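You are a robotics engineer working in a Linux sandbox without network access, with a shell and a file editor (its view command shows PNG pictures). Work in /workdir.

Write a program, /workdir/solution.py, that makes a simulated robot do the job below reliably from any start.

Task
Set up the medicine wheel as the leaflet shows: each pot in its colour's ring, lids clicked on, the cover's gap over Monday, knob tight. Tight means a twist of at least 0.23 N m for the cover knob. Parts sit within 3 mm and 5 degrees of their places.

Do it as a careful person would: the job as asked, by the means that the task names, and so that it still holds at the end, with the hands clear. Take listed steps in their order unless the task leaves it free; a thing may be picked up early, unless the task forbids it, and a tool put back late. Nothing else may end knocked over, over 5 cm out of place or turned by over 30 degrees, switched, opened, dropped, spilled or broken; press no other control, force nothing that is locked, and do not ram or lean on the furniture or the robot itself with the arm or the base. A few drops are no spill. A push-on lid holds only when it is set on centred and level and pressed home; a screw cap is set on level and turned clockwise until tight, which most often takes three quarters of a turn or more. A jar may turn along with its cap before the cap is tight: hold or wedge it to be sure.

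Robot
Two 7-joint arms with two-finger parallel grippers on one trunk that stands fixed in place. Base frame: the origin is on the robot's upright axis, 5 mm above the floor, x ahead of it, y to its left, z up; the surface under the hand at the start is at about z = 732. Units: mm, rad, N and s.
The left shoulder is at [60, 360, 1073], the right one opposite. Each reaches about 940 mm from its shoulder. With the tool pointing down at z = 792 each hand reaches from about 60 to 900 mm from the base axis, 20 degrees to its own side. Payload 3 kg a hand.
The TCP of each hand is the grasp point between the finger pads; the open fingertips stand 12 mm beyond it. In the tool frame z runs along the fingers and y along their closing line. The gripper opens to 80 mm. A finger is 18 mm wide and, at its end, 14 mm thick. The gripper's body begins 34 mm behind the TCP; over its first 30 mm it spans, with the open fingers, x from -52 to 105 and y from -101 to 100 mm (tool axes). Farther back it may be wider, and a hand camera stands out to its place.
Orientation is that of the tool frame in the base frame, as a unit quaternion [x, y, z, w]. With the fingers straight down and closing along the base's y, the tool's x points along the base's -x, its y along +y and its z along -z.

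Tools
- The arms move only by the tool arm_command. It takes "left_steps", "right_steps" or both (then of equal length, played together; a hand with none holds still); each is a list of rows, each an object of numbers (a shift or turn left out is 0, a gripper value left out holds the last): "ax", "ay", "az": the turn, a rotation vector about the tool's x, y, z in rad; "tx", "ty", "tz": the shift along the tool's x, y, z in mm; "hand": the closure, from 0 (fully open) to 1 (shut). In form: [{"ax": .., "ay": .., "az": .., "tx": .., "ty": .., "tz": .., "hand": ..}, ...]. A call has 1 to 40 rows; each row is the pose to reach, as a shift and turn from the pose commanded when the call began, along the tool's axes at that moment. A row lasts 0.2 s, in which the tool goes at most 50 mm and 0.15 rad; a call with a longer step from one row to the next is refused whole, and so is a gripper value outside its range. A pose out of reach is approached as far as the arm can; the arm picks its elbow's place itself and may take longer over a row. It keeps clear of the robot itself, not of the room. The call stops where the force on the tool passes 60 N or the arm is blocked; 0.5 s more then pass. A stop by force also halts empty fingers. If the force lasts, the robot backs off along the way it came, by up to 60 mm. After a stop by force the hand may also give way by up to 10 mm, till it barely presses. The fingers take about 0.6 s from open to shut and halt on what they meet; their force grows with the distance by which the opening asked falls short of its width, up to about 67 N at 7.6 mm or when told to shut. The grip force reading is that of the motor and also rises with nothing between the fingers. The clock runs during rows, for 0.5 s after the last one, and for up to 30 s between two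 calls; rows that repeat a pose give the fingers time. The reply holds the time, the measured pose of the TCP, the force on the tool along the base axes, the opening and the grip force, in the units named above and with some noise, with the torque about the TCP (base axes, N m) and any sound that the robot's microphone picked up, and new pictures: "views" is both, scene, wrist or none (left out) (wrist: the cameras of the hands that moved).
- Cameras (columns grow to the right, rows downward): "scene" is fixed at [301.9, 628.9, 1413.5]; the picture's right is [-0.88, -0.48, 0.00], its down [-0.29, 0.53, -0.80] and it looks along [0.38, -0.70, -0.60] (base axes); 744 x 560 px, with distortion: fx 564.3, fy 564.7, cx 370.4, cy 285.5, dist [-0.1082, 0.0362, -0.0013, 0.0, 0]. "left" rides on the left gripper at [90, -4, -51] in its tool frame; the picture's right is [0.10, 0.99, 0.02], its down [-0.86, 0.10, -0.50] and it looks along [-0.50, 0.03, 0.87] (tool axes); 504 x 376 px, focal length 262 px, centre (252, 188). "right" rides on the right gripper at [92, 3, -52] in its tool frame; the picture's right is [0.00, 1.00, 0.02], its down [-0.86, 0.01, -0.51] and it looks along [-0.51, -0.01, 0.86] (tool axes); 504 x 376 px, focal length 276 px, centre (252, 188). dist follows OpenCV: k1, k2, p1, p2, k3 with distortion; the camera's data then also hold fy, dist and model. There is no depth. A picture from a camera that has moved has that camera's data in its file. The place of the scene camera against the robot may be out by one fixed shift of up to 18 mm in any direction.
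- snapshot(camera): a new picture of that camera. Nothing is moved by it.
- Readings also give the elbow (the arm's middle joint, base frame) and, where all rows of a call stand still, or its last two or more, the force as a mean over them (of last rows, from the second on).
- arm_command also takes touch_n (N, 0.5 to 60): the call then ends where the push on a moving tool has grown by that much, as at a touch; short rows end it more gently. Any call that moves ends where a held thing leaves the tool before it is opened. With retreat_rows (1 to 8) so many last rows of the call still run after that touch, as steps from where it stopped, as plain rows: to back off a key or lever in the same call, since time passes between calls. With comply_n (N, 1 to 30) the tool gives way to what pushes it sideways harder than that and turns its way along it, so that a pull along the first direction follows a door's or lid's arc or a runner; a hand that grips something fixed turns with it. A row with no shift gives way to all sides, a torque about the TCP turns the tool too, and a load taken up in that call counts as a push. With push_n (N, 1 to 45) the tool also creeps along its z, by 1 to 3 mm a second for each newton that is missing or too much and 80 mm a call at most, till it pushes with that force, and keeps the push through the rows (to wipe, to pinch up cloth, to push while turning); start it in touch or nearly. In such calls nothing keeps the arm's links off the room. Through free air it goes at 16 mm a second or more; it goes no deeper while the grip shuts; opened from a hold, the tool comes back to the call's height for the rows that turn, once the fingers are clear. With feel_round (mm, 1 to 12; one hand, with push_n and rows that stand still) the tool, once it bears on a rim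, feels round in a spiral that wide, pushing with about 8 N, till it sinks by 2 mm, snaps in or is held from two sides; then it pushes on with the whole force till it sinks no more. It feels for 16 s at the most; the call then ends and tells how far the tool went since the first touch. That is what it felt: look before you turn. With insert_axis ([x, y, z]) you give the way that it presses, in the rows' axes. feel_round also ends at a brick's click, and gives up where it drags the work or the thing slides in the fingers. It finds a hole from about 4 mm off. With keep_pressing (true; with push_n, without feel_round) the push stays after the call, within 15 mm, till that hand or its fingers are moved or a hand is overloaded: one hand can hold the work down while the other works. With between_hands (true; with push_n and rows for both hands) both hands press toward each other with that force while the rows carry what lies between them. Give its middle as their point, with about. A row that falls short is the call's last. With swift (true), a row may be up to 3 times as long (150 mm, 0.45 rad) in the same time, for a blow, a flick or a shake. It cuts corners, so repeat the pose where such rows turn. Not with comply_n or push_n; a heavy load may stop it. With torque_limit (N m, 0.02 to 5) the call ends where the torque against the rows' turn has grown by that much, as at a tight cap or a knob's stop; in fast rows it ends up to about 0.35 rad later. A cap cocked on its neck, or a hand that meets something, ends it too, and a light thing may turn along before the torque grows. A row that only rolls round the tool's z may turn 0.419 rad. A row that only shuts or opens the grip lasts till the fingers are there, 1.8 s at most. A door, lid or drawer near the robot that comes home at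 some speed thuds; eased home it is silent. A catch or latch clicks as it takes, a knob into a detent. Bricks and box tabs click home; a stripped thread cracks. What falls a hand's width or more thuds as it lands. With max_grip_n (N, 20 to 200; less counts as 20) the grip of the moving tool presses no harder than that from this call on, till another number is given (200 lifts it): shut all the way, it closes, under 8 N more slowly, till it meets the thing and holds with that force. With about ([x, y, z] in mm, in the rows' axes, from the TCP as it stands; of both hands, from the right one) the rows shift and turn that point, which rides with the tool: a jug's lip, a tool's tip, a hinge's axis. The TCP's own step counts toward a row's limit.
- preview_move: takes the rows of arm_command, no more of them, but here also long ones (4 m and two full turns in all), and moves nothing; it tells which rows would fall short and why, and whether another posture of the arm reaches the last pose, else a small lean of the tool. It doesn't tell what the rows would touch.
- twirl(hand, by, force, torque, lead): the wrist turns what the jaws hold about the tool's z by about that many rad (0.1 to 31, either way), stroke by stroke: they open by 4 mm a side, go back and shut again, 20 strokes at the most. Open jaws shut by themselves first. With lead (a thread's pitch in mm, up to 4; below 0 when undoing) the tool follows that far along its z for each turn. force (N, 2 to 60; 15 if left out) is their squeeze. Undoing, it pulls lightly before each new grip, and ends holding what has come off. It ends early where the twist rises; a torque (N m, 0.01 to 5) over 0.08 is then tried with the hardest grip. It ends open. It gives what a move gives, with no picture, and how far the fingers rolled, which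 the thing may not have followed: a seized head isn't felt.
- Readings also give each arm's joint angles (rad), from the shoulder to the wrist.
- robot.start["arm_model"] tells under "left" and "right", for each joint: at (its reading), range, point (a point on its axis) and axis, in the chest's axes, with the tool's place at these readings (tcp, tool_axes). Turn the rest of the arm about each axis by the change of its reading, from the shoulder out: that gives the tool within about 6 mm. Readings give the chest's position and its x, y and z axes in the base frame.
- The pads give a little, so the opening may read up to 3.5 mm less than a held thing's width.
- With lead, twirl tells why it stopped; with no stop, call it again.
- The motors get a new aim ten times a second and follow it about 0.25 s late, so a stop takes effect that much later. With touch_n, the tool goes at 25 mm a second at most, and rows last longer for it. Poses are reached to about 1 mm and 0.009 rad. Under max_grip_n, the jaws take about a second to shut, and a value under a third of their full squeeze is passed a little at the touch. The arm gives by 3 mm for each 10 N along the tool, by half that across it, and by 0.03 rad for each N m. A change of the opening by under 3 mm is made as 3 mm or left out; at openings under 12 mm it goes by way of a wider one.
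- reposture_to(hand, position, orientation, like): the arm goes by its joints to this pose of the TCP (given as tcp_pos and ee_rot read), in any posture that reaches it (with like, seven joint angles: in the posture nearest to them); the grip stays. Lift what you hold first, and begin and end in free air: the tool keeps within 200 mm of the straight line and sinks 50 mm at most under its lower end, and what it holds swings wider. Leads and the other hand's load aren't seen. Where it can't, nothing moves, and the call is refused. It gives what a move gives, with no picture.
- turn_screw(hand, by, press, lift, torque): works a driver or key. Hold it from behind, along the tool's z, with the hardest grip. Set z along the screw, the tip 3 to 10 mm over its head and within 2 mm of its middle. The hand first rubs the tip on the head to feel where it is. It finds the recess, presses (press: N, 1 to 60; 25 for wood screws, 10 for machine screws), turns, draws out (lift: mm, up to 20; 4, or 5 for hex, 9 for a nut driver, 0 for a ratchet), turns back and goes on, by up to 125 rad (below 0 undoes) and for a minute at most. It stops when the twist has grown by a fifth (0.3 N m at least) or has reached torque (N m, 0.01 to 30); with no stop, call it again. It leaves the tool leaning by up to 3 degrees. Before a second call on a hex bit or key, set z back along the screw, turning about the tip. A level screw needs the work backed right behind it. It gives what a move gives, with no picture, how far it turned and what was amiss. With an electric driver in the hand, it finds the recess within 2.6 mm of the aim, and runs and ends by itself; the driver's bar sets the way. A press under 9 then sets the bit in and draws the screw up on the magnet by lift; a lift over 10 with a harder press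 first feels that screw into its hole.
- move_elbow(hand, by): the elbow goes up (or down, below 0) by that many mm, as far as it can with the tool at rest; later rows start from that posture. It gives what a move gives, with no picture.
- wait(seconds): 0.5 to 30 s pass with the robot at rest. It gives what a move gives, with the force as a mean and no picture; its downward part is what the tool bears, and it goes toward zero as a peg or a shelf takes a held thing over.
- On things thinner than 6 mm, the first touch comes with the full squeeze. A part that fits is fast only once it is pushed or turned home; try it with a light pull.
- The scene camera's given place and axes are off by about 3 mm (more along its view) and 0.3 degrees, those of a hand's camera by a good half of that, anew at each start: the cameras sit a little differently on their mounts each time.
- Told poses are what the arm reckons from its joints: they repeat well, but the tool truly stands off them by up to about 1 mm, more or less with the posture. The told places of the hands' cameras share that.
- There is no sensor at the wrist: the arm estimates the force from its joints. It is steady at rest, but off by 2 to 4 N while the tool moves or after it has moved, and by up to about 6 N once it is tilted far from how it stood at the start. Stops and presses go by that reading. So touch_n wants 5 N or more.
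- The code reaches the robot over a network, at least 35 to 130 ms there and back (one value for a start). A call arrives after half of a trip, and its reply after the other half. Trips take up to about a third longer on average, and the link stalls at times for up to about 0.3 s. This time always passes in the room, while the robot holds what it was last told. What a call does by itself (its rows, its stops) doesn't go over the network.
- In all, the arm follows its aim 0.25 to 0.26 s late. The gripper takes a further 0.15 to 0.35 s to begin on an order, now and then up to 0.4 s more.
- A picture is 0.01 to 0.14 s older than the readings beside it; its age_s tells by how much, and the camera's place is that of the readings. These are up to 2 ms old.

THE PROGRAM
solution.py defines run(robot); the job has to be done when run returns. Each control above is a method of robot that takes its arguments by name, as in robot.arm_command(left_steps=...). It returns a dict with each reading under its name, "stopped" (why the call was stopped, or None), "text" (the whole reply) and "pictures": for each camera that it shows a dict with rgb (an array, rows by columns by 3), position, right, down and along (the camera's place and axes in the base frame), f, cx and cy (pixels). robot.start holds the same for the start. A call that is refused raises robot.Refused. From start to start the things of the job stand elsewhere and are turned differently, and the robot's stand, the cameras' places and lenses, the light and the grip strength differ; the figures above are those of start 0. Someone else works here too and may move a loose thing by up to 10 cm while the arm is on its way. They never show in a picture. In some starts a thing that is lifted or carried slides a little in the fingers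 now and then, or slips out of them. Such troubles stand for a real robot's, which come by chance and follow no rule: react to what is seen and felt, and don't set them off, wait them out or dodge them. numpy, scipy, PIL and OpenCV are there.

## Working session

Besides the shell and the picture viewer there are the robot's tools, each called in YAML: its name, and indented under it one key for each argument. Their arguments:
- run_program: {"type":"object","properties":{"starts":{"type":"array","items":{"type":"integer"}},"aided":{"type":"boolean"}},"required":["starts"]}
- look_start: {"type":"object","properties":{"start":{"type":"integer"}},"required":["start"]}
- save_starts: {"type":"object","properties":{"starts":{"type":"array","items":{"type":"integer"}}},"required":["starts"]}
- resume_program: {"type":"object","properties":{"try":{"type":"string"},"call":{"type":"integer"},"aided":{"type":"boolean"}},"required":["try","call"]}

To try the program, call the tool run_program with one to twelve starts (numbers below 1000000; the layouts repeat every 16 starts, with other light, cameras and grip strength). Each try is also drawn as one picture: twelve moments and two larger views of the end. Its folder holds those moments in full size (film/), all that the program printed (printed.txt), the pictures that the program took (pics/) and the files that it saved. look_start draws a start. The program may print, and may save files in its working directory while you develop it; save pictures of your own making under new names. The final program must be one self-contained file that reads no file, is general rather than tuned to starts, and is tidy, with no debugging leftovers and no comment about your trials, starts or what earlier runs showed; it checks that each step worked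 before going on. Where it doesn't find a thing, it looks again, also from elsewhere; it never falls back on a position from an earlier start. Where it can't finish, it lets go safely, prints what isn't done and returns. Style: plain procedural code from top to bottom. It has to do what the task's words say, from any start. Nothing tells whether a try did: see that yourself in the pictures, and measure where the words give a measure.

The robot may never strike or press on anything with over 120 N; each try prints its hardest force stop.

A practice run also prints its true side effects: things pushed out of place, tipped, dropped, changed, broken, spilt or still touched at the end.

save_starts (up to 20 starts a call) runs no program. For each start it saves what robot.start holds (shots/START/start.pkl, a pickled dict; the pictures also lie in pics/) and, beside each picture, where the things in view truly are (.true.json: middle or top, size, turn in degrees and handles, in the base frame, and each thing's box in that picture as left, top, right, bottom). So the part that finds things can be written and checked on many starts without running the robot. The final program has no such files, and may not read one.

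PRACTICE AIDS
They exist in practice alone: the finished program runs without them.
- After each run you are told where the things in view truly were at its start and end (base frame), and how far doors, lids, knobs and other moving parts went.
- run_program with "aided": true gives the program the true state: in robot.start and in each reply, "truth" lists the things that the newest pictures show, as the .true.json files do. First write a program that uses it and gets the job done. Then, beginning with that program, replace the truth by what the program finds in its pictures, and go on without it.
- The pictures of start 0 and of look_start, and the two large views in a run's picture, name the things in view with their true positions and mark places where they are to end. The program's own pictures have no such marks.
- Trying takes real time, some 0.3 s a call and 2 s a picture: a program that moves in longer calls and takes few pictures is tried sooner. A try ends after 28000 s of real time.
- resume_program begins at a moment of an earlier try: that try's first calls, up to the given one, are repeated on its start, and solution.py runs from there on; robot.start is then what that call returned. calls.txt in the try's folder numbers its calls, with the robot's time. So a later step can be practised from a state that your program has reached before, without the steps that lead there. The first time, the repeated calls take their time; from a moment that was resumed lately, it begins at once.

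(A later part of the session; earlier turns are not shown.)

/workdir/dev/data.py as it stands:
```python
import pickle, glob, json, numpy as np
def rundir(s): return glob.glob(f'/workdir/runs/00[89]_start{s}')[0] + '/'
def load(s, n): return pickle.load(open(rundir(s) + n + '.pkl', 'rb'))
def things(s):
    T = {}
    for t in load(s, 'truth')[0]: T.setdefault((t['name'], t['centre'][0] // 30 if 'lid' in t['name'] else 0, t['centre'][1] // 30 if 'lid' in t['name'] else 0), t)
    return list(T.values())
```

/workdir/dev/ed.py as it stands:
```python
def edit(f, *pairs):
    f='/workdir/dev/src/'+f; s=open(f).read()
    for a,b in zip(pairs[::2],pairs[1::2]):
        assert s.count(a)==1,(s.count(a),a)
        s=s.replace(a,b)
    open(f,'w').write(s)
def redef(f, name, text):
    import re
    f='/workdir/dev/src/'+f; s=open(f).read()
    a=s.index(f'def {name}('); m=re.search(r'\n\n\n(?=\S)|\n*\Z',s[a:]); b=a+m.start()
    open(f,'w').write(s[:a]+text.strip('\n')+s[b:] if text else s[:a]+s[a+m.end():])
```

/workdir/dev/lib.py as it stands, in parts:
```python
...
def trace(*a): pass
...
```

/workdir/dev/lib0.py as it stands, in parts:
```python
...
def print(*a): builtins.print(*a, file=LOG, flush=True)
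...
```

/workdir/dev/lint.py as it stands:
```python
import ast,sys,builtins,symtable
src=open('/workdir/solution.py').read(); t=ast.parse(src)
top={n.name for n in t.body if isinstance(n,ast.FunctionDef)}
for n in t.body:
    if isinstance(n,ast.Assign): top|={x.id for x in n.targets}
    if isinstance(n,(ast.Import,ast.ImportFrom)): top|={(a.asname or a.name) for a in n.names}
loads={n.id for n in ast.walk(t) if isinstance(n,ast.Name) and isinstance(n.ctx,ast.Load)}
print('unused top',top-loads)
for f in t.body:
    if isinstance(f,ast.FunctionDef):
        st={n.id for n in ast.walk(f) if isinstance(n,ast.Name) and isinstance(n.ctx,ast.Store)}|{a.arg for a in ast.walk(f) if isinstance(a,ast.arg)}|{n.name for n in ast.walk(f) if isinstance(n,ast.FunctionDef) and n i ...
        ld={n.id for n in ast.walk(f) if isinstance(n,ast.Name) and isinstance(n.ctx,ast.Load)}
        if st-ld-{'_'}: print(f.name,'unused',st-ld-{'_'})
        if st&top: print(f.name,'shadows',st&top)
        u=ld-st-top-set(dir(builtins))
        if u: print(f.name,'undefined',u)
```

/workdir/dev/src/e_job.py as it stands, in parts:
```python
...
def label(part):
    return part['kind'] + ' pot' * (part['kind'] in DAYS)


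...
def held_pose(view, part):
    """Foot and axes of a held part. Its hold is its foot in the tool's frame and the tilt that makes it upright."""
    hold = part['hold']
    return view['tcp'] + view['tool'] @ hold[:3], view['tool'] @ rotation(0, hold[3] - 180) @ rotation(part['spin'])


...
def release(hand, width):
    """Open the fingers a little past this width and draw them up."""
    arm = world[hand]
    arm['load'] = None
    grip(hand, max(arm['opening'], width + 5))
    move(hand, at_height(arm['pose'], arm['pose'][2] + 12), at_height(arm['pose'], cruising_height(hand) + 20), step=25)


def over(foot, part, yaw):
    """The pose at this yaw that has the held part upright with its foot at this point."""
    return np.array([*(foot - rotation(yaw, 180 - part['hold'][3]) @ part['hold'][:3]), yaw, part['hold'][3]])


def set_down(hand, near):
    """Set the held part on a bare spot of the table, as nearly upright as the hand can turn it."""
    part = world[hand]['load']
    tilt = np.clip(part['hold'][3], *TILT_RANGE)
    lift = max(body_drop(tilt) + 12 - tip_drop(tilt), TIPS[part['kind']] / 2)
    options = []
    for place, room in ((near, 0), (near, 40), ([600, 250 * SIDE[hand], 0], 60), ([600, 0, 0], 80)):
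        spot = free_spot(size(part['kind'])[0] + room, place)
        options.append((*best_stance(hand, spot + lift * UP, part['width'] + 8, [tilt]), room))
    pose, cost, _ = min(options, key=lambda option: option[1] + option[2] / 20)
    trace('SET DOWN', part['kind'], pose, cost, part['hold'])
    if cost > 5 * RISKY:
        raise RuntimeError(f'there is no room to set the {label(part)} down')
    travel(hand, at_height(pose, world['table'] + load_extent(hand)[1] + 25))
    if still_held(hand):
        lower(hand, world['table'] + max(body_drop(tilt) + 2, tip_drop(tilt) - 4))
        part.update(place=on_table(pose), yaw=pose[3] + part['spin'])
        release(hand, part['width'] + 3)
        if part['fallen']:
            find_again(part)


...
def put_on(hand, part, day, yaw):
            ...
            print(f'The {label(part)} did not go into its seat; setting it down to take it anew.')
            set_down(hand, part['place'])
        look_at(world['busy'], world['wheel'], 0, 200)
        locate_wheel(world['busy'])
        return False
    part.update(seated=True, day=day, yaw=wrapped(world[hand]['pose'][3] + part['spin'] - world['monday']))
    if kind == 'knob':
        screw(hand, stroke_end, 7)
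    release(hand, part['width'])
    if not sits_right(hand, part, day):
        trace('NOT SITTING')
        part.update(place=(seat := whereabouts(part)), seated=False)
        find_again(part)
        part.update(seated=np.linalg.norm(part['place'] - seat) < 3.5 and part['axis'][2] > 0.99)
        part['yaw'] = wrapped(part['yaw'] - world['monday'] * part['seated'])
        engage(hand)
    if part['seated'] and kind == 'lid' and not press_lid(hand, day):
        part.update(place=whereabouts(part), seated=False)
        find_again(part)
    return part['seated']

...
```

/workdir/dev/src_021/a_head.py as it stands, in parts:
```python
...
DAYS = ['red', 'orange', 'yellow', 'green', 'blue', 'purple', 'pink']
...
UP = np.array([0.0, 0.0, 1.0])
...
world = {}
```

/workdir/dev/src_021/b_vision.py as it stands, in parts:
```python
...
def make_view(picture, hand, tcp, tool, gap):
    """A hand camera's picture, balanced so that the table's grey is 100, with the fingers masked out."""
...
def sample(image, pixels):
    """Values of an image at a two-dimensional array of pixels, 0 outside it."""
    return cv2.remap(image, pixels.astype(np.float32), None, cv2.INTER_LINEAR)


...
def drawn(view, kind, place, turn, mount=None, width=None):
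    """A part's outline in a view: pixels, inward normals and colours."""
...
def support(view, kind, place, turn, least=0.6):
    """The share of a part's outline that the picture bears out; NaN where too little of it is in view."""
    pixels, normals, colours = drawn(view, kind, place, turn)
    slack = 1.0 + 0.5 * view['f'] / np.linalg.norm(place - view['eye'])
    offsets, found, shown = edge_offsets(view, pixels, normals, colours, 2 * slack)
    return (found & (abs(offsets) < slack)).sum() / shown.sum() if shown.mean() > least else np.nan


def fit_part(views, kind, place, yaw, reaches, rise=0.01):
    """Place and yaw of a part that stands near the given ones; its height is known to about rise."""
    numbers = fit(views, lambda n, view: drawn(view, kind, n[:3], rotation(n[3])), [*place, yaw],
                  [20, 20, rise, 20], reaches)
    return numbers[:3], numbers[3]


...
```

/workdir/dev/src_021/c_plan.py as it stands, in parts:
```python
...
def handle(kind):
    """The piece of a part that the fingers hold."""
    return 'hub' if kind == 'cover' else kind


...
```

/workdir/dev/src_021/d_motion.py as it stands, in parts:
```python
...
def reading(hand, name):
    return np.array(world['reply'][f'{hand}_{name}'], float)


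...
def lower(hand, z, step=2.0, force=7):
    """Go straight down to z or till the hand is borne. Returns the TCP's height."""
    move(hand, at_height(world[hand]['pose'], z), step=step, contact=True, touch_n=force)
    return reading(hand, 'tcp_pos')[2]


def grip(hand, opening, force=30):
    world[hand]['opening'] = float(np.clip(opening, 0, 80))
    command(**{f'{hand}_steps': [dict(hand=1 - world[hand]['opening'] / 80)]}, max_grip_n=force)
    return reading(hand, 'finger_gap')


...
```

```bash
cd /workdir/dev && python3 - <<'E'
from ed import *
redef('e_job.py','slide','''
def held_contrast(view, part, shift):
    """The contrast, from 0 to 1, along the outline of a part that is shifted by this much from where it was gripped."""
    foot, turn = held_pose(view, part)
    pixels, normals, _ = drawn(view, handle(part['kind']), foot + shift, turn)
    inner, outer = sample(view['rgb'], np.stack([pixels + 0.8 * normals, pixels - 0.8 * normals]))
    return np.tanh(abs(inner - outer).sum(1) / 20).mean()


def slide(view, part):
    """How far the held part has slid down in the fingers: where its outline has the most contrast."""
    drops = np.arange(-1, 10, 0.25)
    contrast = [held_contrast(view, part, -drop * UP) for drop in drops]
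    trace('slide', part['kind'], drops[np.argmax(contrast)], max(contrast), max(contrast[:8]))
    return drops[np.argmax(contrast)] if max(contrast) > max(contrast[:8]) + 0.12 else 0.0
''')
E
cat > c1.py <<'E'
exec(open('lib.py').read())
import collections
def score(view,part):
    a=max(held_contrast(view,part,aside*view['tool'][:,1]-drop*UP) for aside in np.arange(-4,4.1,.5) for drop in np.arange(-1,3,.5))
    foot,turn=held_pose(view,part)
    place,_=fit_part([view],handle(part['kind']),foot,0,(10,6,3,2),1)
    return a, support(view,handle(part['kind']),place,turn,0.3)*(np.linalg.norm(place-foot)<6)
neg=collections.defaultdict(list); pos=collections.defaultdict(list)
for d in sorted(glob.glob('../runs/018_*')):
    for l in open(d+'/log.txt'):
        m=re.match(r'\[\d+s c\d+ v(\d+)\] (sits|slide) (\w+)',l)
        if not m: continue
        raw,w,T=pickle.load(open(f'{d}/v{m[1]}.pkl','rb')); world.clear(); world.update(w); v=make_view(*raw)
        if m[2]=='slide': last=world[raw[1]]['load']; pos[m[3] if m[3] not in DAYS else 'pot'].append(score(v,last))
        else: neg[m[3] if m[3] not in DAYS else 'pot'].append(score(v,last))
for k in neg: print(k,'neg max',np.nanmax(neg[k],0).round(2),'pos 10%',np.nanpercentile(pos[k],10,axis=0).round(2),np.nanmedian(pos[k],0).round(2))
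raw,w,T=pickle.load(open('../runs/023_start221/v1.pkl','rb')); world.clear(); world.update(w); v=make_view(*raw)
print(score(v,dict(kind='lid',hold=np.array([0,0,14.,0]),spin=0)))
E
python3 c1.py
```

```text
pot neg max [0.6  0.24] pos 10% [0.6  0.83] [0.91 0.96]
lid neg max [0.56 0.37] pos 10% [0.71 0.39] [0.85 0.81]
sleeve neg max [0.48 0.22] pos 10% [0.8  0.76] [0.87 0.81]
cover neg max [0.52 0.26] pos 10% [0.58 0.5 ] [0.65 0.68]
washer neg max [0.57 0.24] pos 10% [0.89 0.85] [0.93 0.9 ]
knob neg max [0.35 0.08] pos 10% [0.62 0.48] [0.66 0.57]
(np.float32(0.37767494), np.float64(0.5))
```

```bash
cd /workdir/dev && cat > c2.py <<'E'
exec(open('lib.py').read())
def get(d,n):
    raw,w,T=pickle.load(open(f'../runs/{d}/v{n}.pkl','rb')); world.clear(); world.update(w); return make_view(*raw)
part=dict(kind='lid',hold=np.array([0,0,14.,0]),spin=0)
for d,n in (('022_start221',1),('023_start221',1),('023_start221',2)):
    v=get(d,n)
    r=max((held_contrast(v,part,v['tool']@s),s) for s in itertools.product(np.arange(-3,3.1,.5),np.arange(-4,6,.5),np.arange(-3,4,.5)))
    print(d,n,r)
    if n==1 and d[:3]=='022': ref=np.array(r[1])
    else: print(' from ref',max((held_contrast(v,part,v['tool']@(ref+s)),s) for s in itertools.product([0],np.arange(-4,4.1,.5),np.arange(-1,3,.5))))
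E
python3 c2.py
```

```text
022_start221 1 (np.float32(0.63696307), (np.float64(0.5), np.float64(1.5), np.float64(-3.0)))
023_start221 1 (np.float32(0.5769654), (np.float64(-3.0), np.float64(5.0), np.float64(-3.0)))
 from ref (np.float32(0.57109976), (0, np.float64(3.0), np.float64(-1.0)))
023_start221 2 (np.float32(0.6557167), (np.float64(-3.0), np.float64(4.0), np.float64(-3.0)))
 from ref (np.float32(0.5822263), (0, np.float64(3.0), np.float64(0.5)))
```

```bash
cd /workdir/dev && cp src_021/e_job.py src/e_job.py && python3 - <<'E'
from ed import *
edit('e_job.py', '''def over(foot, part, yaw):''', '''def let_go(hand, spare=0):
    """Release the load, then close the lifted fingers a little: a part that clings to one of them is put back."""
    width, z = world[hand]['load']['width'], reading(hand, 'tcp_pos')[2]
    release(hand, width + spare)
    for _ in range(3):
        if grip(hand, width - 10) < width - 5:
            return
        print('A part clings to a finger; putting it back.')
        lower(hand, z, 3.0)
        release(hand, width + spare)


def over(foot, part, yaw):''',
"release(hand, part['width'] + 3)", "let_go(hand, 3)",
"    release(hand, part['width'])\n", "    let_go(hand)\n",
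"""        trace('NOT SITTING')
""", """        trace('NOT SITTING')
        print(f'The {label(part)} is not seen in its seat; looking for it.')
""")
E
cd ../runs/021_start220; python3 - <<'E'
import glob,json
fs=sorted(glob.glob('pics/*.json'),key=lambda f:int(f.split('/')[1].split('_')[0]))
for f in fs[-28:]:
    p=json.load(open(f))['position']; print(f[5:-5][:5],[round(x) for x in p],end='; ')
E
echo; awk '{printf "%s:%s%s ", $1,$2, ($4=="snapshot"?"S":($4=="reposture_to"?"R":""))}' calls.txt | tr ' ' '\n' | sed -n 470,530p | tr '\n' ' '
```

```text
459_l [544, 136, 875]; 464_l [543, 137, 873]; 470_r [785, -96, 855]; 472_r [786, -95, 775]; 478_r [657, 33, 857]; 484_r [656, 32, 874]; 486_r [614, 6, 900]; 487_r [614, 6, 900]; 490_r [728, -90, 815]; 492_r [729, -91, 727]; 499_r [529, 79, 815]; 501_r [530, 81, 809]; 519_r [568, 72, 930]; 520_r [568, 72, 930]; 522_r [689, -134, 854]; 524_r [690, -133, 765]; 531_r [550, 76, 852]; 533_r [549, 76, 846]; 541_r [549, 74, 873]; 544_r [495, -248, 854]; 546_r [496, -248, 775]; 553_r [682, 182, 853]; 555_r [682, 183, 847]; 563_r [566, 178, 874]; 567_r [683, 183, 888]; 644_r [570, 72, 931]; 646_r [471, 39, 900]; 647_r [472, 39, 900]; 
470:712.4 471:713.7 472:715.5 473:718.5 474:718.6S 475:718.8S 476:722.1 477:722.3S 478:723.7 479:723.8S 480:724.6 481:727.4 482:728.2 483:729.8 484:731.5 485:734.1 486:734.3S 487:735.5 488:735.7S 489:736.5 490:739.5 491:742.3 492:743.1 493:744.8 494:746.3 495:747.5 496:747.6S 497:751.5 498:751.6S 499:752.8 500:753.0S 501:753.8 502:757.6 503:758.4 504:759.9 505:761.6 506:768.6 507:768.8S 508:769.9 509:770.0S 510:770.9 511:772.7 512:773.6 513:781.6 514:782.4 515:783.7 516:784.9 517:785.0S 518:793.8 519:794.8 520:794.9S 521:796.2 522:798.2 523:799.3 524:801.0 525:801.8 526:809.9 527:810.7 528:811.7 529:815.4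 530:817.3 
```

```bash
cd /workdir/runs/021_start220; python3 - <<'E'
from PIL import Image
import glob
ns=[492,501,533]
W=Image.new('RGB',(504*3,376))
for k,n in enumerate(ns): W.paste(Image.open(glob.glob(f'pics/{n}_*.png')[0]).convert('RGB'),(k%3*504,k//3*376))
W.save('/workdir/dev/m.png')
E
grep -h -B8 "insert washer" ../01[78]_*/log.txt | grep "hold washer\|insert washer" | cut -d']' -f2- | paste - - | cut -c1-150
```

```text
 hold washer [-0.16 -0.   12.6   0.  ]  0.3 -0.48	 insert washer 0.78 [1.4 0.5 2.3]
 hold washer [ 2.09 -0.   13.88  8.  ]  0.27 -0.73	 insert washer 0.94 [ 0.1 -1.1 -0.3]
 hold washer [-0.74  0.   13.1   0.  ]  0.0 -0.41	 insert washer 6.22 [-1.5  0.6  2.6]
 hold washer [-0.3 -0.  13.1  0. ]  -0.4 -0.8	 insert washer -0.13 [0.6 0.  0.4]
 hold washer [-0.52  0.   13.3   0.  ]  0.1 -1.54	 insert washer 0.31 [ 1.3 -0.7  0.3]
 hold washer [-0.25 -0.   13.1   0.  ]  0.4 -0.9	 insert washer 0.39 [-0.7 -1.1  3.4]
 hold washer [ 0.48 -0.   13.3   0.  ]  0.2 -1.86	 insert washer 0.0 [ 1.8 -0.6  1.6]
 hold washer [-0.07 -0.   13.2   0.  ]  -0.2 -0.93	 insert washer -0.43 [ 0.8 -0.4  3.1]
 hold washer [ 0.28  0.   13.    0.  ]  0.0 -1.49	 insert washer 0.54 [-0.2 -0.9  3.3]
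 hold washer [-0.45 -0.   12.9   0.  ]  0.1 -0.69	 insert washer 0.64 [1.5 2.1 1.2]
 hold washer [ 5.91 -0.   14.68 24.  ]  -0.61 -2.24	 insert washer 18.61 [-0.4 -1.  -0.9]
 hold washer [-0.09  0.   13.3   0.  ]  0.2 -0.6	 insert washer 6.12 [ 0.4 -0.1  1.1]
 hold washer [ 0.13  0.   13.2   0.  ]  0.2 -0.32	 insert washer 0.07 [1.6 0.3 0.5]
 hold washer [ 1.92 -0.   14.51  8.  ]  -0.13 -0.54	 insert washer -0.01 [-0.2  0.1  0.6]
 hold washer [ 0.57 -0.   13.1   0.  ]  0.0 -1.05	 insert washer 0.02 [ 0.4  0.9 -0.6]
 hold washer [-0.47 -0.   12.9   0.  ]  0.1 -1.94	 insert washer 0.63 [-1.1 -0.1 -0.5]
```

View /workdir/dev/m.png

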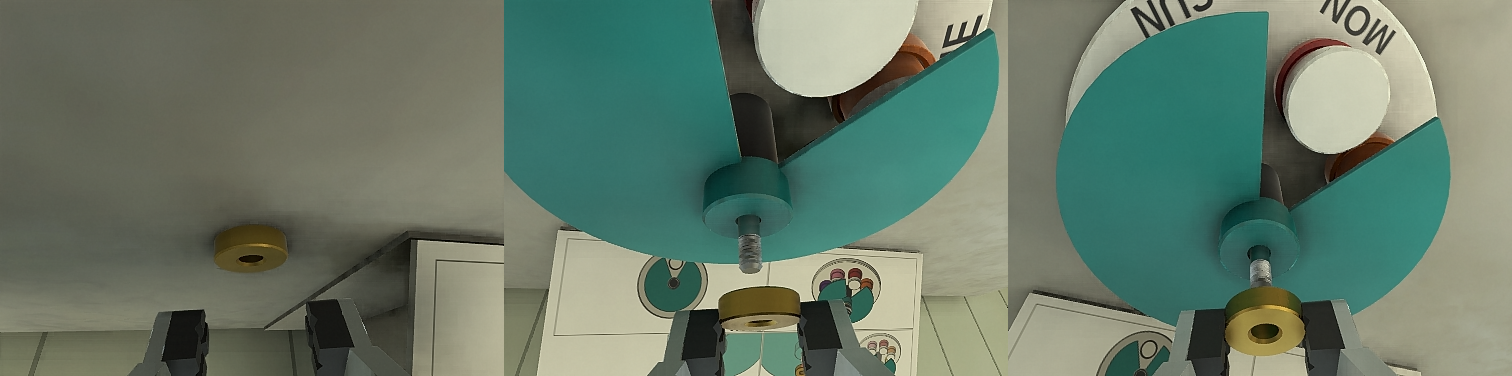

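```bash
cd /workdir/dev && ./build.sh final; python3 lint.py; awk 'length>120 {print FNR": "length}' ../solution.py; cp -r src src_024; diff src_021/e_job.py src/e_job.py
```

```text
1546 /workdir/solution.py
unused top {'run'}
solid_points unused {'cost'}
257a258,269
> def let_go(hand, spare=0):
>     """Release the load, then close the lifted fingers a little: a part that clings to one of them is put back."""
>     width, z = world[hand]['load']['width'], reading(hand, 'tcp_pos')[2]
>     release(hand, width + spare)
>     for _ in range(3):
>         if grip(hand, width - 10) < width - 5:
>             return
>         print('A part clings to a finger; putting it back.')
>         lower(hand, z, 3.0)
>         release(hand, width + spare)
> 
> 
280c292
<         release(hand, part['width'] + 3)
---
>         let_go(hand, 3)
532c544
<     release(hand, part['width'])
---
>     let_go(hand)
534a547
>         print(f'The {label(part)} is not seen in its seat; looking for it.')
```

run_program:
  starts: [224,225,226,227,228,229,230,231]
  aided: false

```text
start 224: the program ran to its end; ended at 1189 s after 691 calls; force stops 0; side effects: none; picture: runs/024_start224/film.png
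truly, at the start (base frame, mm): medicine wheel base middle [716.0, -70.0, 776.0], turned -164.0 degrees; red pot middle [549.0, 131.0, 749.0], turned 94.0 degrees; orange pot middle [857.0, 265.0, 749.0], turned 15.0 degrees; yellow pot middle [757.0, 128.0, 749.0], turned 23.0 degrees; green pot middle [609.0, 289.0, 749.0], turned -124.0 degrees; blue pot middle [643.0, 160.0, 749.0], turned -118.0 degrees; purple pot middle [729.0, 191.0, 749.0], turned -26.0 degrees; pink pot middle [472.0, -113.0, 749.0], turned -123.0 degrees; centre sleeve middle [583.0, -23.0, 752.0], turned 19.0 degrees; slotted cover middle [737.0, -322.0, 741.0], turned 80.0 degrees; thick washer middle [462.0, -287.0, 736.0], turned -85.0 degrees; pot lid middle [553.0, -333.0, 738.0], turned 5.0 degrees; pot lid middle [857.0, -504.0, 738.0], turned 59.0 degrees; pot lid middle [624.0, -557.0, 738.0], turned -146.0 degrees; pot lid middle [559.0, -418.0, 738.0], turned -94.0 degrees; pot lid middle [580.0, -275.0, 738.0], turned 29.0 degrees
truly, at the end (base frame, mm): medicine wheel base middle [719.0, -68.0, 776.0], turned -165.0 degrees; orange pot middle [757.0, -15.0, 762.0], turned -29.0 degrees; blue pot middle [708.0, -132.0, 762.0], turned -127.0 degrees; purple pot middle [661.0, -99.0, 762.0], turned -25.0 degrees; pink pot middle [659.0, -42.0, 762.0], turned -121.0 degrees; centre sleeve middle [719.0, -68.0, 765.0], turned 22.0 degrees; slotted cover middle [720.0, -72.0, 794.0], turned -165.0 degrees; pot lid middle [661.0, -99.0, 777.0], turned 5.0 degrees; pot lid middle [708.0, -132.0, 777.0], turned 81.0 degrees; pot lid middle [702.0, -5.0, 777.0], turned -143.0 degrees; pot lid middle [763.0, -117.0, 777.0], turned 45.0 degrees; cover knob middle [719.0, -68.0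, 818.0], turned 4.0 degrees; book middle [312.0, -601.0, 831.0], turned 99.0 degrees; laundry detergent middle [524.0, 478.0, 881.0], turned 84.0 degrees
The yellow pot is not in the fingers; looking for it.
A part clings to a finger; putting it back.
The knob took a twist of about 0.70 N m.

start 225: the program ran to its end; ended at 1055 s after 641 calls; force stops 0; side effects: none; picture: runs/024_start225/film.png
truly, at the start (base frame, mm): medicine wheel base middle [625.0, 78.0, 749.0], turned 93.0 degrees; red pot middle [506.0, -40.0, 719.0], turned 89.0 degrees; orange pot middle [613.0, 358.0, 719.0], turned 150.0 degrees; yellow pot middle [435.0, 263.0, 719.0], turned -15.0 degrees; green pot middle [455.0, 309.0, 719.0], turned 56.0 degrees; blue pot middle [377.0, 229.0, 719.0], turned -11.0 degrees; purple pot middle [584.0, 267.0, 719.0], turned 130.0 degrees; pink pot middle [406.0, 122.0, 719.0], turned 24.0 degrees; centre sleeve middle [722.0, 263.0, 722.0], turned 5.0 degrees; slotted cover middle [789.0, -228.0, 710.0], turned 74.0 degrees; thick washer middle [397.0, -12.0, 705.0], turned -107.0 degrees; pot lid middle [474.0, 158.0, 707.0], turned -66.0 degrees; pot lid middle [703.0, 431.0, 707.0], turned 157.0 degrees; pot lid middle [625.0, -366.0, 707.0], turned -96.0 degrees; pot lid middle [420.0, -330.0, 707.0], turned 108.0 degrees; pot lid middle [508.0, -104.0, 707.0], turned 175.0 degrees
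truly, at the end (base frame, mm): medicine wheel base middle [627.0, 76.0, 749.0], turned 96.0 degrees; red pot middle [681.0, 82.0, 733.0], turned 95.0 degrees; orange pot middle [665.0, 37.0, 733.0], turned 151.0 degrees; yellow pot middle [620.0, 21.0, 733.0], turned -31.0 degrees; blue pot middle [575.0, 94.0, 733.0], turned -10.0 degrees; purple pot middle [608.0, 127.0, 733.0], turned 92.0 degrees; pink pot middle [655.0, 121.0, 733.0], turned 26.0 degrees; slotted cover middle [623.0, 75.0, 767.0], turned 96.0 degrees; thick washer middle [627.0, 76.0, 780.0], turned -105.0 degrees; pot lid middle [681.0, 82.0, 749.0], turned -60.0 degrees; pot lid middle [575.0, 94.0, 749.0], turned 159.0 degrees; pot lid middle [608.0, 127.0, 749.0], turned 120.0 degrees; pot lid middle [655.0, 121.0, 749.0], turned -159.0 degrees; pot lid middle [665.0, 37.0, 749.0], turned 149.0 degrees; pot lid middle [620.0, 21.0, 749.0], turned -134.0 degrees; cover knob middle [627.0, 76.0, 794.0], turned -25.0 degrees
The cover did not go into its seat; setting it down to take it anew.
The cover is not in the fingers; looking for it.
The knob is not in the fingers; looking for it.
The knob took a twist of about 0.76 N m.

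start 226: the program ran to its end; ended at 830 s after 536 calls; force stops 0; side effects: none; picture: runs/024_start226/film.png
truly, at the start (base frame, mm): medicine wheel base middle [708.0, -113.0, 857.0], turned -110.0 degrees; red pot middle [856.0, 89.0, 828.0], turned -66.0 degrees; orange pot middle [766.0, 210.0, 828.0], turned -126.0 degrees; yellow pot middle [837.0, 205.0, 828.0], turned -90.0 degrees; green pot middle [484.0, 169.0, 828.0], turned -84.0 degrees; blue pot middle [510.0, 229.0, 828.0], turned -145.0 degrees; purple pot middle [752.0, 114.0, 828.0], turned 71.0 degrees; pink pot middle [654.0, 118.0, 828.0], turned -12.0 degrees; centre sleeve middle [458.0, 106.0, 831.0], turned 42.0 degrees; slotted cover middle [834.0, -382.0, 819.0], turned -3.0 degrees; thick washer middle [659.0, -386.0, 814.0], turned 78.0 degrees; pot lid middle [515.0, -24.0, 816.0], turned 73.0 degrees; pot lid middle [394.0, -253.0, 816.0], turned 82.0 degrees; pot lid middle [551.0, -508.0, 816.0], turned -156.0 degrees; pot lid middle [533.0, -347.0, 816.0], turned -23.0 degrees; pot lid middle [546.0, -265.0, 816.0], turned -175.0 degrees
truly, at the end (base frame, mm): medicine wheel base middle [707.0, -114.0, 857.0], turned -109.0 degrees; red pot middle [649.0, -94.0, 842.0], turned -137.0 degrees; orange pot middle [687.0, -56.0, 842.0], turned -130.0 degrees; yellow pot middle [740.0, -62.0, 842.0], turned -101.0 degrees; green pot middle [769.0, -108.0, 842.0], turned -147.0 degrees; blue pot middle [750.0, -158.0, 842.0], turned -150.0 degrees; purple pot middle [700.0, -175.0, 842.0], turned 55.0 degrees; pink pot middle [655.0, -147.0, 842.0], turned -12.0 degrees; slotted cover middle [710.0, -116.0, 876.0], turned -110.0 degrees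; pot lid middle [649.0, -94.0, 858.0], turned 85.0 degrees; pot lid middle [655.0, -147.0, 858.0], turned 82.0 degrees; pot lid middle [740.0, -62.0, 858.0], turned -22.0 degrees; pot lid middle [750.0, -158.0, 858.0], turned -175.0 degrees; pot lid middle [687.0, -56.0, 858.0], turned -112.0 degrees; pot lid middle [700.0, -175.0, 858.0], turned -34.0 degrees; cover knob middle [707.0, -114.0, 902.0], turned -95.0 degrees
The knob took a twist of about 0.67 N m.

start 227: the program ran to its end; ended at 911 s after 595 calls; force stops 0; side effects: none; picture: runs/024_start227/film.png
truly, at the start (base frame, mm): medicine wheel base middle [551.0, -21.0, 810.0], turned -163.0 degrees; red pot middle [540.0, 276.0, 781.0], turned -143.0 degrees; orange pot middle [627.0, 147.0, 781.0], turned -32.0 degrees; yellow pot middle [815.0, -151.0, 781.0], turned -41.0 degrees; green pot middle [658.0, 329.0, 781.0], turned 119.0 degrees; blue pot middle [797.0, -38.0, 781.0], turned -102.0 degrees; purple pot middle [717.0, -26.0, 781.0], turned -5.0 degrees; pink pot middle [689.0, 172.0, 781.0], turned 67.0 degrees; centre sleeve middle [735.0, 195.0, 785.0], turned 89.0 degrees; slotted cover middle [776.0, -345.0, 773.0], turned -84.0 degrees; thick washer middle [586.0, -342.0, 768.0], turned -94.0 degrees; pot lid middle [522.0, -237.0, 770.0], turned 171.0 degrees; pot lid middle [845.0, -243.0, 770.0], turned 50.0 degrees; pot lid middle [748.0, -131.0, 770.0], turned 23.0 degrees; pot lid middle [604.0, -265.0, 770.0], turned 158.0 degrees; pot lid middle [809.0, 103.0, 770.0], turned -142.0 degrees
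truly, at the end (base frame, mm): medicine wheel base middle [553.0, -22.0, 810.0], turned -162.0 degrees; red pot middle [535.0, 36.0, 795.0], turned -143.0 degrees; orange pot middle [587.0, 29.0, 795.0], turned -23.0 degrees; green pot middle [596.0, -67.0, 795.0], turned 118.0 degrees; blue pot middle [545.0, -83.0, 795.0], turned -98.0 degrees; purple pot middle [501.0, -54.0, 795.0], turned -2.0 degrees; pink pot middle [496.0, -1.0, 795.0], turned 71.0 degrees; centre sleeve middle [553.0, -23.0, 798.0], turned 88.0 degrees; slotted cover middle [554.0, -26.0, 827.0], turned -162.0 degrees; thick washer middle [553.0, -22.0, 840.0], turned -93.0 degrees; pot lid middle [545.0, -83.0, 810.0], turned 170.0 degrees; pot lid middle [587.0, 29.0, 810.0], turned -170.0 degrees; pot lid middle [535.0, 36.0, 810.0], turned 23.0 degrees; pot lid middle [501.0, -54.0, 810.0], turned 140.0 degrees; pot lid middle [496.0, -1.0, 810.0], turned 110.0 degrees; cover knob middle [553.0, -22.0, 853.0], turned -24.0 degrees
The knob took a twist of about 0.45 N m.

start 228: the program ran to its end; ended at 1003 s after 638 calls; force stops 0; side effects: none; picture: runs/024_start228/film.png
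truly, at the start (base frame, mm): medicine wheel base middle [440.0, -24.0, 829.0], turned -172.0 degrees; red pot middle [721.0, 105.0, 798.0], turned -40.0 degrees; orange pot middle [720.0, 219.0, 798.0], turned 26.0 degrees; yellow pot middle [529.0, 316.0, 798.0], turned 38.0 degrees; green pot middle [623.0, 35.0, 798.0], turned 62.0 degrees; blue pot middle [502.0, 182.0, 798.0], turned -24.0 degrees; purple pot middle [676.0, 260.0, 798.0], turned -157.0 degrees; pink pot middle [746.0, 278.0, 798.0], turned 36.0 degrees; centre sleeve middle [716.0, 410.0, 802.0], turned 109.0 degrees; slotted cover middle [862.0, -356.0, 789.0], turned 126.0 degrees; thick washer middle [700.0, -330.0, 784.0], turned -75.0 degrees; pot lid middle [798.0, 42.0, 786.0], turned -27.0 degrees; pot lid middle [532.0, -348.0, 786.0], turned 94.0 degrees; pot lid middle [724.0, -59.0, 786.0], turned 30.0 degrees; pot lid middle [638.0, 219.0, 786.0], turned -72.0 degrees; pot lid middle [660.0, -374.0, 786.0], turned -83.0 degrees
truly, at the end (base frame, mm): medicine wheel base middle [442.0, -25.0, 829.0], turned -172.0 degrees; red pot middle [433.0, 38.0, 813.0], turned -38.0 degrees; orange pot middle [485.0, 21.0, 813.0], turned 28.0 degrees; yellow pot middle [505.0, -30.0, 813.0], turned 37.0 degrees; green pot middle [478.0, -77.0, 813.0], turned 96.0 degrees; blue pot middle [424.0, -85.0, 813.0], turned -25.0 degrees; purple pot middle [384.0, -48.0, 813.0], turned 138.0 degrees; pink pot middle [388.0, 7.0, 813.0], turned 13.0 degrees; centre sleeve middle [442.0, -25.0, 816.0], turned 106.0 degrees; slotted cover middle [443.0, -29.0, 848.0], turned -171.0 degrees; thick washer middle [442.0, -25.0, 861.0], turned -77.0 degrees; pot lid middle [424.0, -85.0, 829.0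], turned -8.0 degrees; pot lid middle [388.0, 7.0, 829.0], turned 148.0 degrees; pot lid middle [433.0, 38.0, 829.0], turned 29.0 degrees; pot lid middle [478.0, -77.0, 829.0], turned -70.0 degrees; pot lid middle [384.0, -48.0, 829.0], turned -84.0 degrees
The knob took a twist of about 0.69 N m.

start 229: the program ran to its end; ended at 863 s after 579 calls; force stops 0; side effects: none; picture: runs/024_start229/film.png
truly, at the start (base frame, mm): medicine wheel base middle [752.0, 50.0, 785.0], turned -93.0 degrees; red pot middle [859.0, 431.0, 757.0], turned -129.0 degrees; orange pot middle [890.0, 333.0, 757.0], turned 148.0 degrees; yellow pot middle [538.0, 135.0, 757.0], turned 58.0 degrees; green pot middle [901.0, 234.0, 757.0], turned -120.0 degrees; blue pot middle [635.0, 334.0, 757.0], turned 38.0 degrees; purple pot middle [744.0, 198.0, 757.0], turned 21.0 degrees; pink pot middle [782.0, 335.0, 757.0], turned -4.0 degrees; centre sleeve middle [581.0, 80.0, 760.0], turned -108.0 degrees; slotted cover middle [875.0, -257.0, 749.0], turned -107.0 degrees; thick washer middle [685.0, -424.0, 744.0], turned 86.0 degrees; pot lid middle [434.0, -284.0, 746.0], turned -63.0 degrees; pot lid middle [500.0, -220.0, 746.0], turned 71.0 degrees; pot lid middle [819.0, 231.0, 746.0], turned 77.0 degrees; pot lid middle [540.0, -315.0, 746.0], turned -33.0 degrees; pot lid middle [535.0, 17.0, 746.0], turned -95.0 degrees
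truly, at the end (base frame, mm): medicine wheel base middle [754.0, 50.0, 785.0], turned -93.0 degrees; red pot middle [691.0, 54.0, 770.0], turned -139.0 degrees; orange pot middle [719.0, 101.0, 770.0], turned 159.0 degrees; yellow pot middle [771.0, 110.0, 770.0], turned 41.0 degrees; purple pot middle [764.0, -12.0, 770.0], turned 16.0 degrees; pink pot middle [712.0, 4.0, 770.0], turned -4.0 degrees; centre sleeve middle [755.0, 50.0, 774.0], turned -107.0 degrees; slotted cover middle [759.0, 49.0, 803.0], turned -93.0 degrees; thick washer middle [754.0, 50.0, 815.0], turned 98.0 degrees; pot lid middle [771.0, 110.0, 786.0], turned 72.0 degrees; pot lid middle [691.0, 54.0, 786.0], turned 101.0 degrees; pot lid middle [712.0, 3.0, 787.0], turned -33.0 degrees; pot lid middle [719.0, 101.0, 786.0], turned -96.0 degrees; pot lid middle [764.0, -12.0, 786.0], turned -131.0 degrees; cover knob middle [754.0, 50.0, 828.0], turned 90.0 degrees
The knob took a twist of about 0.64 N m.

start 230: the program ran to its end; ended at 896 s after 588 calls; force stops 0; side effects: none; picture: runs/024_start230/film.png
truly, at the start (base frame, mm): medicine wheel base middle [656.0, 16.0, 800.0], turned -80.0 degrees; red pot middle [766.0, 322.0, 773.0], turned -17.0 degrees; orange pot middle [715.0, 204.0, 773.0], turned -164.0 degrees; yellow pot middle [632.0, 246.0, 773.0], turned -46.0 degrees; green pot middle [796.0, 260.0, 773.0], turned 38.0 degrees; blue pot middle [692.0, 386.0, 773.0], turned -88.0 degrees; purple pot middle [444.0, 26.0, 773.0], turned 153.0 degrees; pink pot middle [465.0, 78.0, 773.0], turned 49.0 degrees; centre sleeve middle [480.0, 204.0, 776.0], turned 30.0 degrees; slotted cover middle [866.0, -233.0, 765.0], turned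 -80.0 degrees; thick washer middle [624.0, -141.0, 760.0], turned -89.0 degrees; pot lid middle [613.0, -279.0, 762.0], turned -2.0 degrees; pot lid middle [469.0, -116.0, 762.0], turned 28.0 degrees; pot lid middle [716.0, -149.0, 762.0], turned -96.0 degrees; pot lid middle [460.0, -273.0, 762.0], turned -8.0 degrees; pot lid middle [796.0, -59.0, 762.0], turned 87.0 degrees
truly, at the end (base frame, mm): medicine wheel base middle [659.0, 16.0, 800.0], turned -80.0 degrees; red pot middle [603.0, 5.0, 786.0], turned -19.0 degrees; orange pot middle [616.0, 54.0, 786.0], turned -160.0 degrees; purple pot middle [682.0, -36.0, 786.0], turned 150.0 degrees; pink pot middle [633.0, -35.0, 786.0], turned 32.0 degrees; centre sleeve middle [659.0, 15.0, 789.0], turned 34.0 degrees; slotted cover middle [663.0, 16.0, 816.0], turned -80.0 degrees; thick washer middle [659.0, 16.0, 828.0], turned -88.0 degrees; pot lid middle [633.0, -35.0, 800.0], turned 0.0 degrees; pot lid middle [603.0, 5.0, 800.0], turned 142.0 degrees; pot lid middle [616.0, 54.0, 800.0], turned 24.0 degrees; cover knob middle [659.0, 16.0, 840.0], turned -10.0 degrees
The knob took a twist of about 0.71 N m.

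start 231: the program ran to its end; ended at 907 s after 583 calls; force stops 0; side effects: none; picture: runs/024_start231/film.png
truly, at the start (base frame, mm): medicine wheel base middle [601.0, -138.0, 697.0], turned 57.0 degrees; red pot middle [541.0, 118.0, 671.0], turned -100.0 degrees; orange pot middle [806.0, -47.0, 671.0], turned -72.0 degrees; yellow pot middle [547.0, 35.0, 671.0], turned -17.0 degrees; green pot middle [809.0, -114.0, 671.0], turned -95.0 degrees; blue pot middle [729.0, 265.0, 671.0], turned -90.0 degrees; purple pot middle [769.0, 184.0, 671.0], turned 117.0 degrees; pink pot middle [720.0, 88.0, 671.0], turned -92.0 degrees; centre sleeve middle [560.0, 230.0, 674.0], turned 115.0 degrees; slotted cover middle [885.0, -416.0, 663.0], turned -105.0 degrees; thick washer middle [570.0, -483.0, 659.0], turned 130.0 degrees; pot lid middle [489.0, -303.0, 661.0], turned 88.0 degrees; pot lid middle [418.0, -501.0, 661.0], turned 39.0 degrees; pot lid middle [480.0, -428.0, 661.0], turned -22.0 degrees; pot lid middle [807.0, 127.0, 661.0], turned 174.0 degrees; pot lid middle [620.0, -523.0, 661.0], turned -115.0 degrees
truly, at the end (base frame, mm): medicine wheel base middle [602.0, -139.0, 697.0], turned 56.0 degrees; red pot middle [650.0, -171.0, 684.0], turned -99.0 degrees; orange pot middle [607.0, -196.0, 684.0], turned -57.0 degrees; yellow pot middle [560.0, -178.0, 684.0], turned -19.0 degrees; green pot middle [545.0, -131.0, 684.0], turned -45.0 degrees; blue pot middle [573.0, -89.0, 684.0], turned -98.0 degrees; purple pot middle [622.0, -85.0, 684.0], turned 111.0 degrees; pink pot middle [657.0, -122.0, 684.0], turned -90.0 degrees; centre sleeve middle [602.0, -138.0, 687.0], turned 113.0 degrees; slotted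 cover middle [599.0, -137.0, 713.0], turned 55.0 degrees; pot lid middle [545.0, -131.0, 698.0], turned 91.0 degrees; pot lid middle [657.0, -122.0, 698.0], turned -7.0 degrees; pot lid middle [573.0, -89.0, 698.0], turned -19.0 degrees; pot lid middle [650.0, -171.0, 698.0], turned 100.0 degrees; pot lid middle [607.0, -196.0, 698.0], turned -117.0 degrees; pot lid middle [560.0, -178.0, 698.0], turned 75.0 degrees
The knob took a twist of about 0.69 N m.
```

```bash
cd /workdir/runs; cat > ../dev/pl.py <<'E'
import glob,json,sys
fs=sorted(glob.glob(sys.argv[1]+'/pics/*.json'),key=lambda f:int(f.split('/')[-1].split('_')[0]))
for f in fs[int(sys.argv[2]):]:
    p=json.load(open(f))['position']; print(f.split('/')[-1][:5],*[round(x) for x in p],end='; ')
print()
E
cat > ../dev/mo.py <<'E'
from PIL import Image
import glob,sys
ns=sys.argv[2:]
W=Image.new('RGB',(378*4,282*((len(ns)+3)//4)))
for k,n in enumerate(ns): W.paste(Image.open(glob.glob(f'{sys.argv[1]}/pics/{n}_*.png')[0]).convert('RGB').resize((378,282)),(k%4*378,k//4*282))
W.save('/workdir/dev/m.png')
E
python3 ../dev/pl.py 024_start225 -62; python3 ../dev/pl.py 024_start228 61
```

```text
402_l 329 -306 862; 404_l 332 -306 776; 411_l 520 142 861; 413_l 520 142 814; 420_l 520 142 882; 431_r 611 -311 908; 433_r 611 -311 823; 441_r 620 14 910; 443_r 620 11 857; 449_r 619 11 927; 459_l 638 244 875; 461_l 638 244 820; 467_l 543 52 901; 469_l 543 53 896; 479_l 543 53 896; 484_r 710 -256 876; 486_r 711 -256 796; 492_r 560 25 881; 500_r 573 33 954; 501_r 573 33 954; 503_r 660 -292 878; 505_r 661 -290 797; 513_r 897 -240 1023; 515_r 763 -413 1024; 517_r 578 -294 1023; 519_r 755 -89 1023; 522_r 869 -244 945; 524_r 760 -383 946; 526_r 612 -288 945; 528_r 694 -132 945; 530_r 660 -285 878; 532_r 661 -285 797; 538_r 550 38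 880; 545_r 551 38 898; 548_r 570 32 923; 549_r 570 32 923; 551_r 334 -70 878; 553_r 333 -69 787; 560_r 564 19 875; 562_r 564 20 871; 571_r 563 20 898; 573_r 614 -254 907; 575_r 615 -253 830; 586_r 786 -6 1022; 588_r 712 -212 1022; 590_r 501 -156 1023; 592_r 632 108 1024; 594_r 730 -48 875; 596_r 682 -175 876; 598_r 552 -138 876; 601_r 577 -4 875; 603_r 572 32 953; 604_r 572 32 953; 609_l 569 -37 875; 611_l 568 -35 795; 618_l 578 4 875; 620_l 579 6 868; 630_l 697 26 895; 633_l 581 6 910; 689_l 564 108 950; 691_l 572 132 920; 692_l 572 132 920; 
129_l 675 224 962; 131_l 674 223 898; 138_l 299 -16 977; 140_l 299 -16 899; 147_l 298 -17 982; 149_l 650 50 963; 151_l 650 50 899; 158_l 360 -19 977; 160_l 361 -20 899; 167_l 360 -19 981; 170_l 636 249 962; 172_l 635 248 898; 174_l 681 267 962; 176_l 688 280 962; 179_l 688 281 897; 185_l 392 16 976; 187_l 392 16 898; 194_l 392 17 982; 197_l 458 373 963; 199_l 458 374 898; 205_l 433 31 977; 207_l 434 30 899; 214_l 434 31 982; 216_l 455 260 962; 218_l 456 260 898; 225_l 377 -5 978; 227_l 378 -5 900; 233_l 376 -5 981; 236_l 543 75 962; 238_l 543 75 897; 244_l 386 -87 978; 246_l 386 -87 900; 253_l 385 -88 982; 255_l 595 222 961; 257_l 594 222 898; 264_l 314 11 977; 266_l 312 11 899; 272_l 313 13 983; 274_l 548 210 963; 277_l 548 210 873; 284_l 386 -87 962; 286_l 386 -87 909; 293_l 386 -86 982; 301_l 567 -163 961; 304_l 567 -164 873; 311_l 548 50 961; 313_l 549 50 908; 319_l 550 50 982; 328_l 571 -79 961; 330_l 573 -80 873; 338_l 455 108 961; 340_l 456 108 909; 346_l 456 109 982; 356_l 639 -29 962; 358_l 639 -28 873; 365_l 346 70 960; 367_l 346 70 908; 373_l 346 70 982; 383_l 701 55 948; 385_l 701 54 861; 392_l 326 -103 948; 394_l 326 -103 896; 401_l 325 -103 968; 415_r 592 -320 962; 417_r 593 -319 874; 424_r 316 8 962; 426_r 316 10 909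; 432_r 316 10 982; 442_r 455 -390 962; 444_r 455 -390 874; 451_r 376 -79 962; 453_r 377 -79 910; 459_r 376 -79 983; 473_l 629 439 961; 475_l 630 439 906; 481_l 355 8 989; 483_l 355 8 984; 490_l 355 9 982; 495_r 774 -343 951; 497_r 774 -342 869; 499_r 909 -373 1105; 502_r 816 -519 1105; 504_r 701 -364 1106; 506_r 811 -192 1105; 508_r 929 -371 1043; 510_r 832 -493 1043; 512_r 727 -361 1043; 514_r 831 -217 1043; 516_r 774 -337 950; 519_r 774 -337 868; 521_r 910 -372 1106; 523_r 818 -517 1106; 525_r 702 -363 1106; 527_r 811 -191 1105; 529_r 930 -371 1044; 531_r 832 -493 1044; 533_r 728 -362 1043; 536_r 831 -216 1043; 538_r 773 -342 950; 540_r 774 -342 870; 542_r 908 -373 1106; 544_r 817 -518 1105; 546_r 702 -363 1106; 548_r 811 -191 1105; 550_r 930 -370 1043; 553_r 833 -494 1043; 555_r 727 -362 1044; 557_r 831 -216 1043; 559_r 774 -338 950; 561_r 774 -337 869; 567_r 385 -99 954; 574_r 385 -99 970; 576_r 371 -67 1006; 577_r 371 -67 1006; 579_r 620 -361 962; 582_r 620 -360 870; 589_r 360 -52 961; 591_r 360 -52 956; 597_r 359 -53 983; 599_r 282 -424 974; 601_r 284 -424 894; 609_r 492 34 974; 611_r 493 34 970; 623_r 389 33 994; 626_r 499 40 998; 687_r 385 -68 1036; 689_r 345 -47 1006; 690_r 345 -47 1006; 
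```

```bash
cd /workdir/runs; python3 ../dev/mo.py 024_start228 495 497 519 561; cp ../dev/m.png ../dev/m2.png; python3 ../dev/mo.py 024_start225 486 492 501 505 513 532 538 545; awk '{printf "%s:%s%s ", $1,$2, ($4=="snapshot"?"S":($4=="reposture_to"?"R":""))}' 024_start225/calls.txt | tr ' ' '\n' | sed -n 474,510p | tr '\n' ' '
```

```text
474:725.4S 475:735.3 476:735.4S 477:739.1 478:739.2S 479:742.9 480:743.1S 481:746.8 482:746.9S 483:752.8 484:752.9S 485:754.1 486:754.3S 487:755.1 488:756.8 489:758.2 490:759.9 491:763.2 492:763.4S 493:764.5 494:765.3 495:769.4 496:770.6 497:772.1 498:773.5 499:773.6S 500:775.1 501:775.3S 502:775.4S 503:779.0 504:779.1S 505:780.4 506:780.5S 507:781.4 508:784.0 509:784.9 510:786.1 
```

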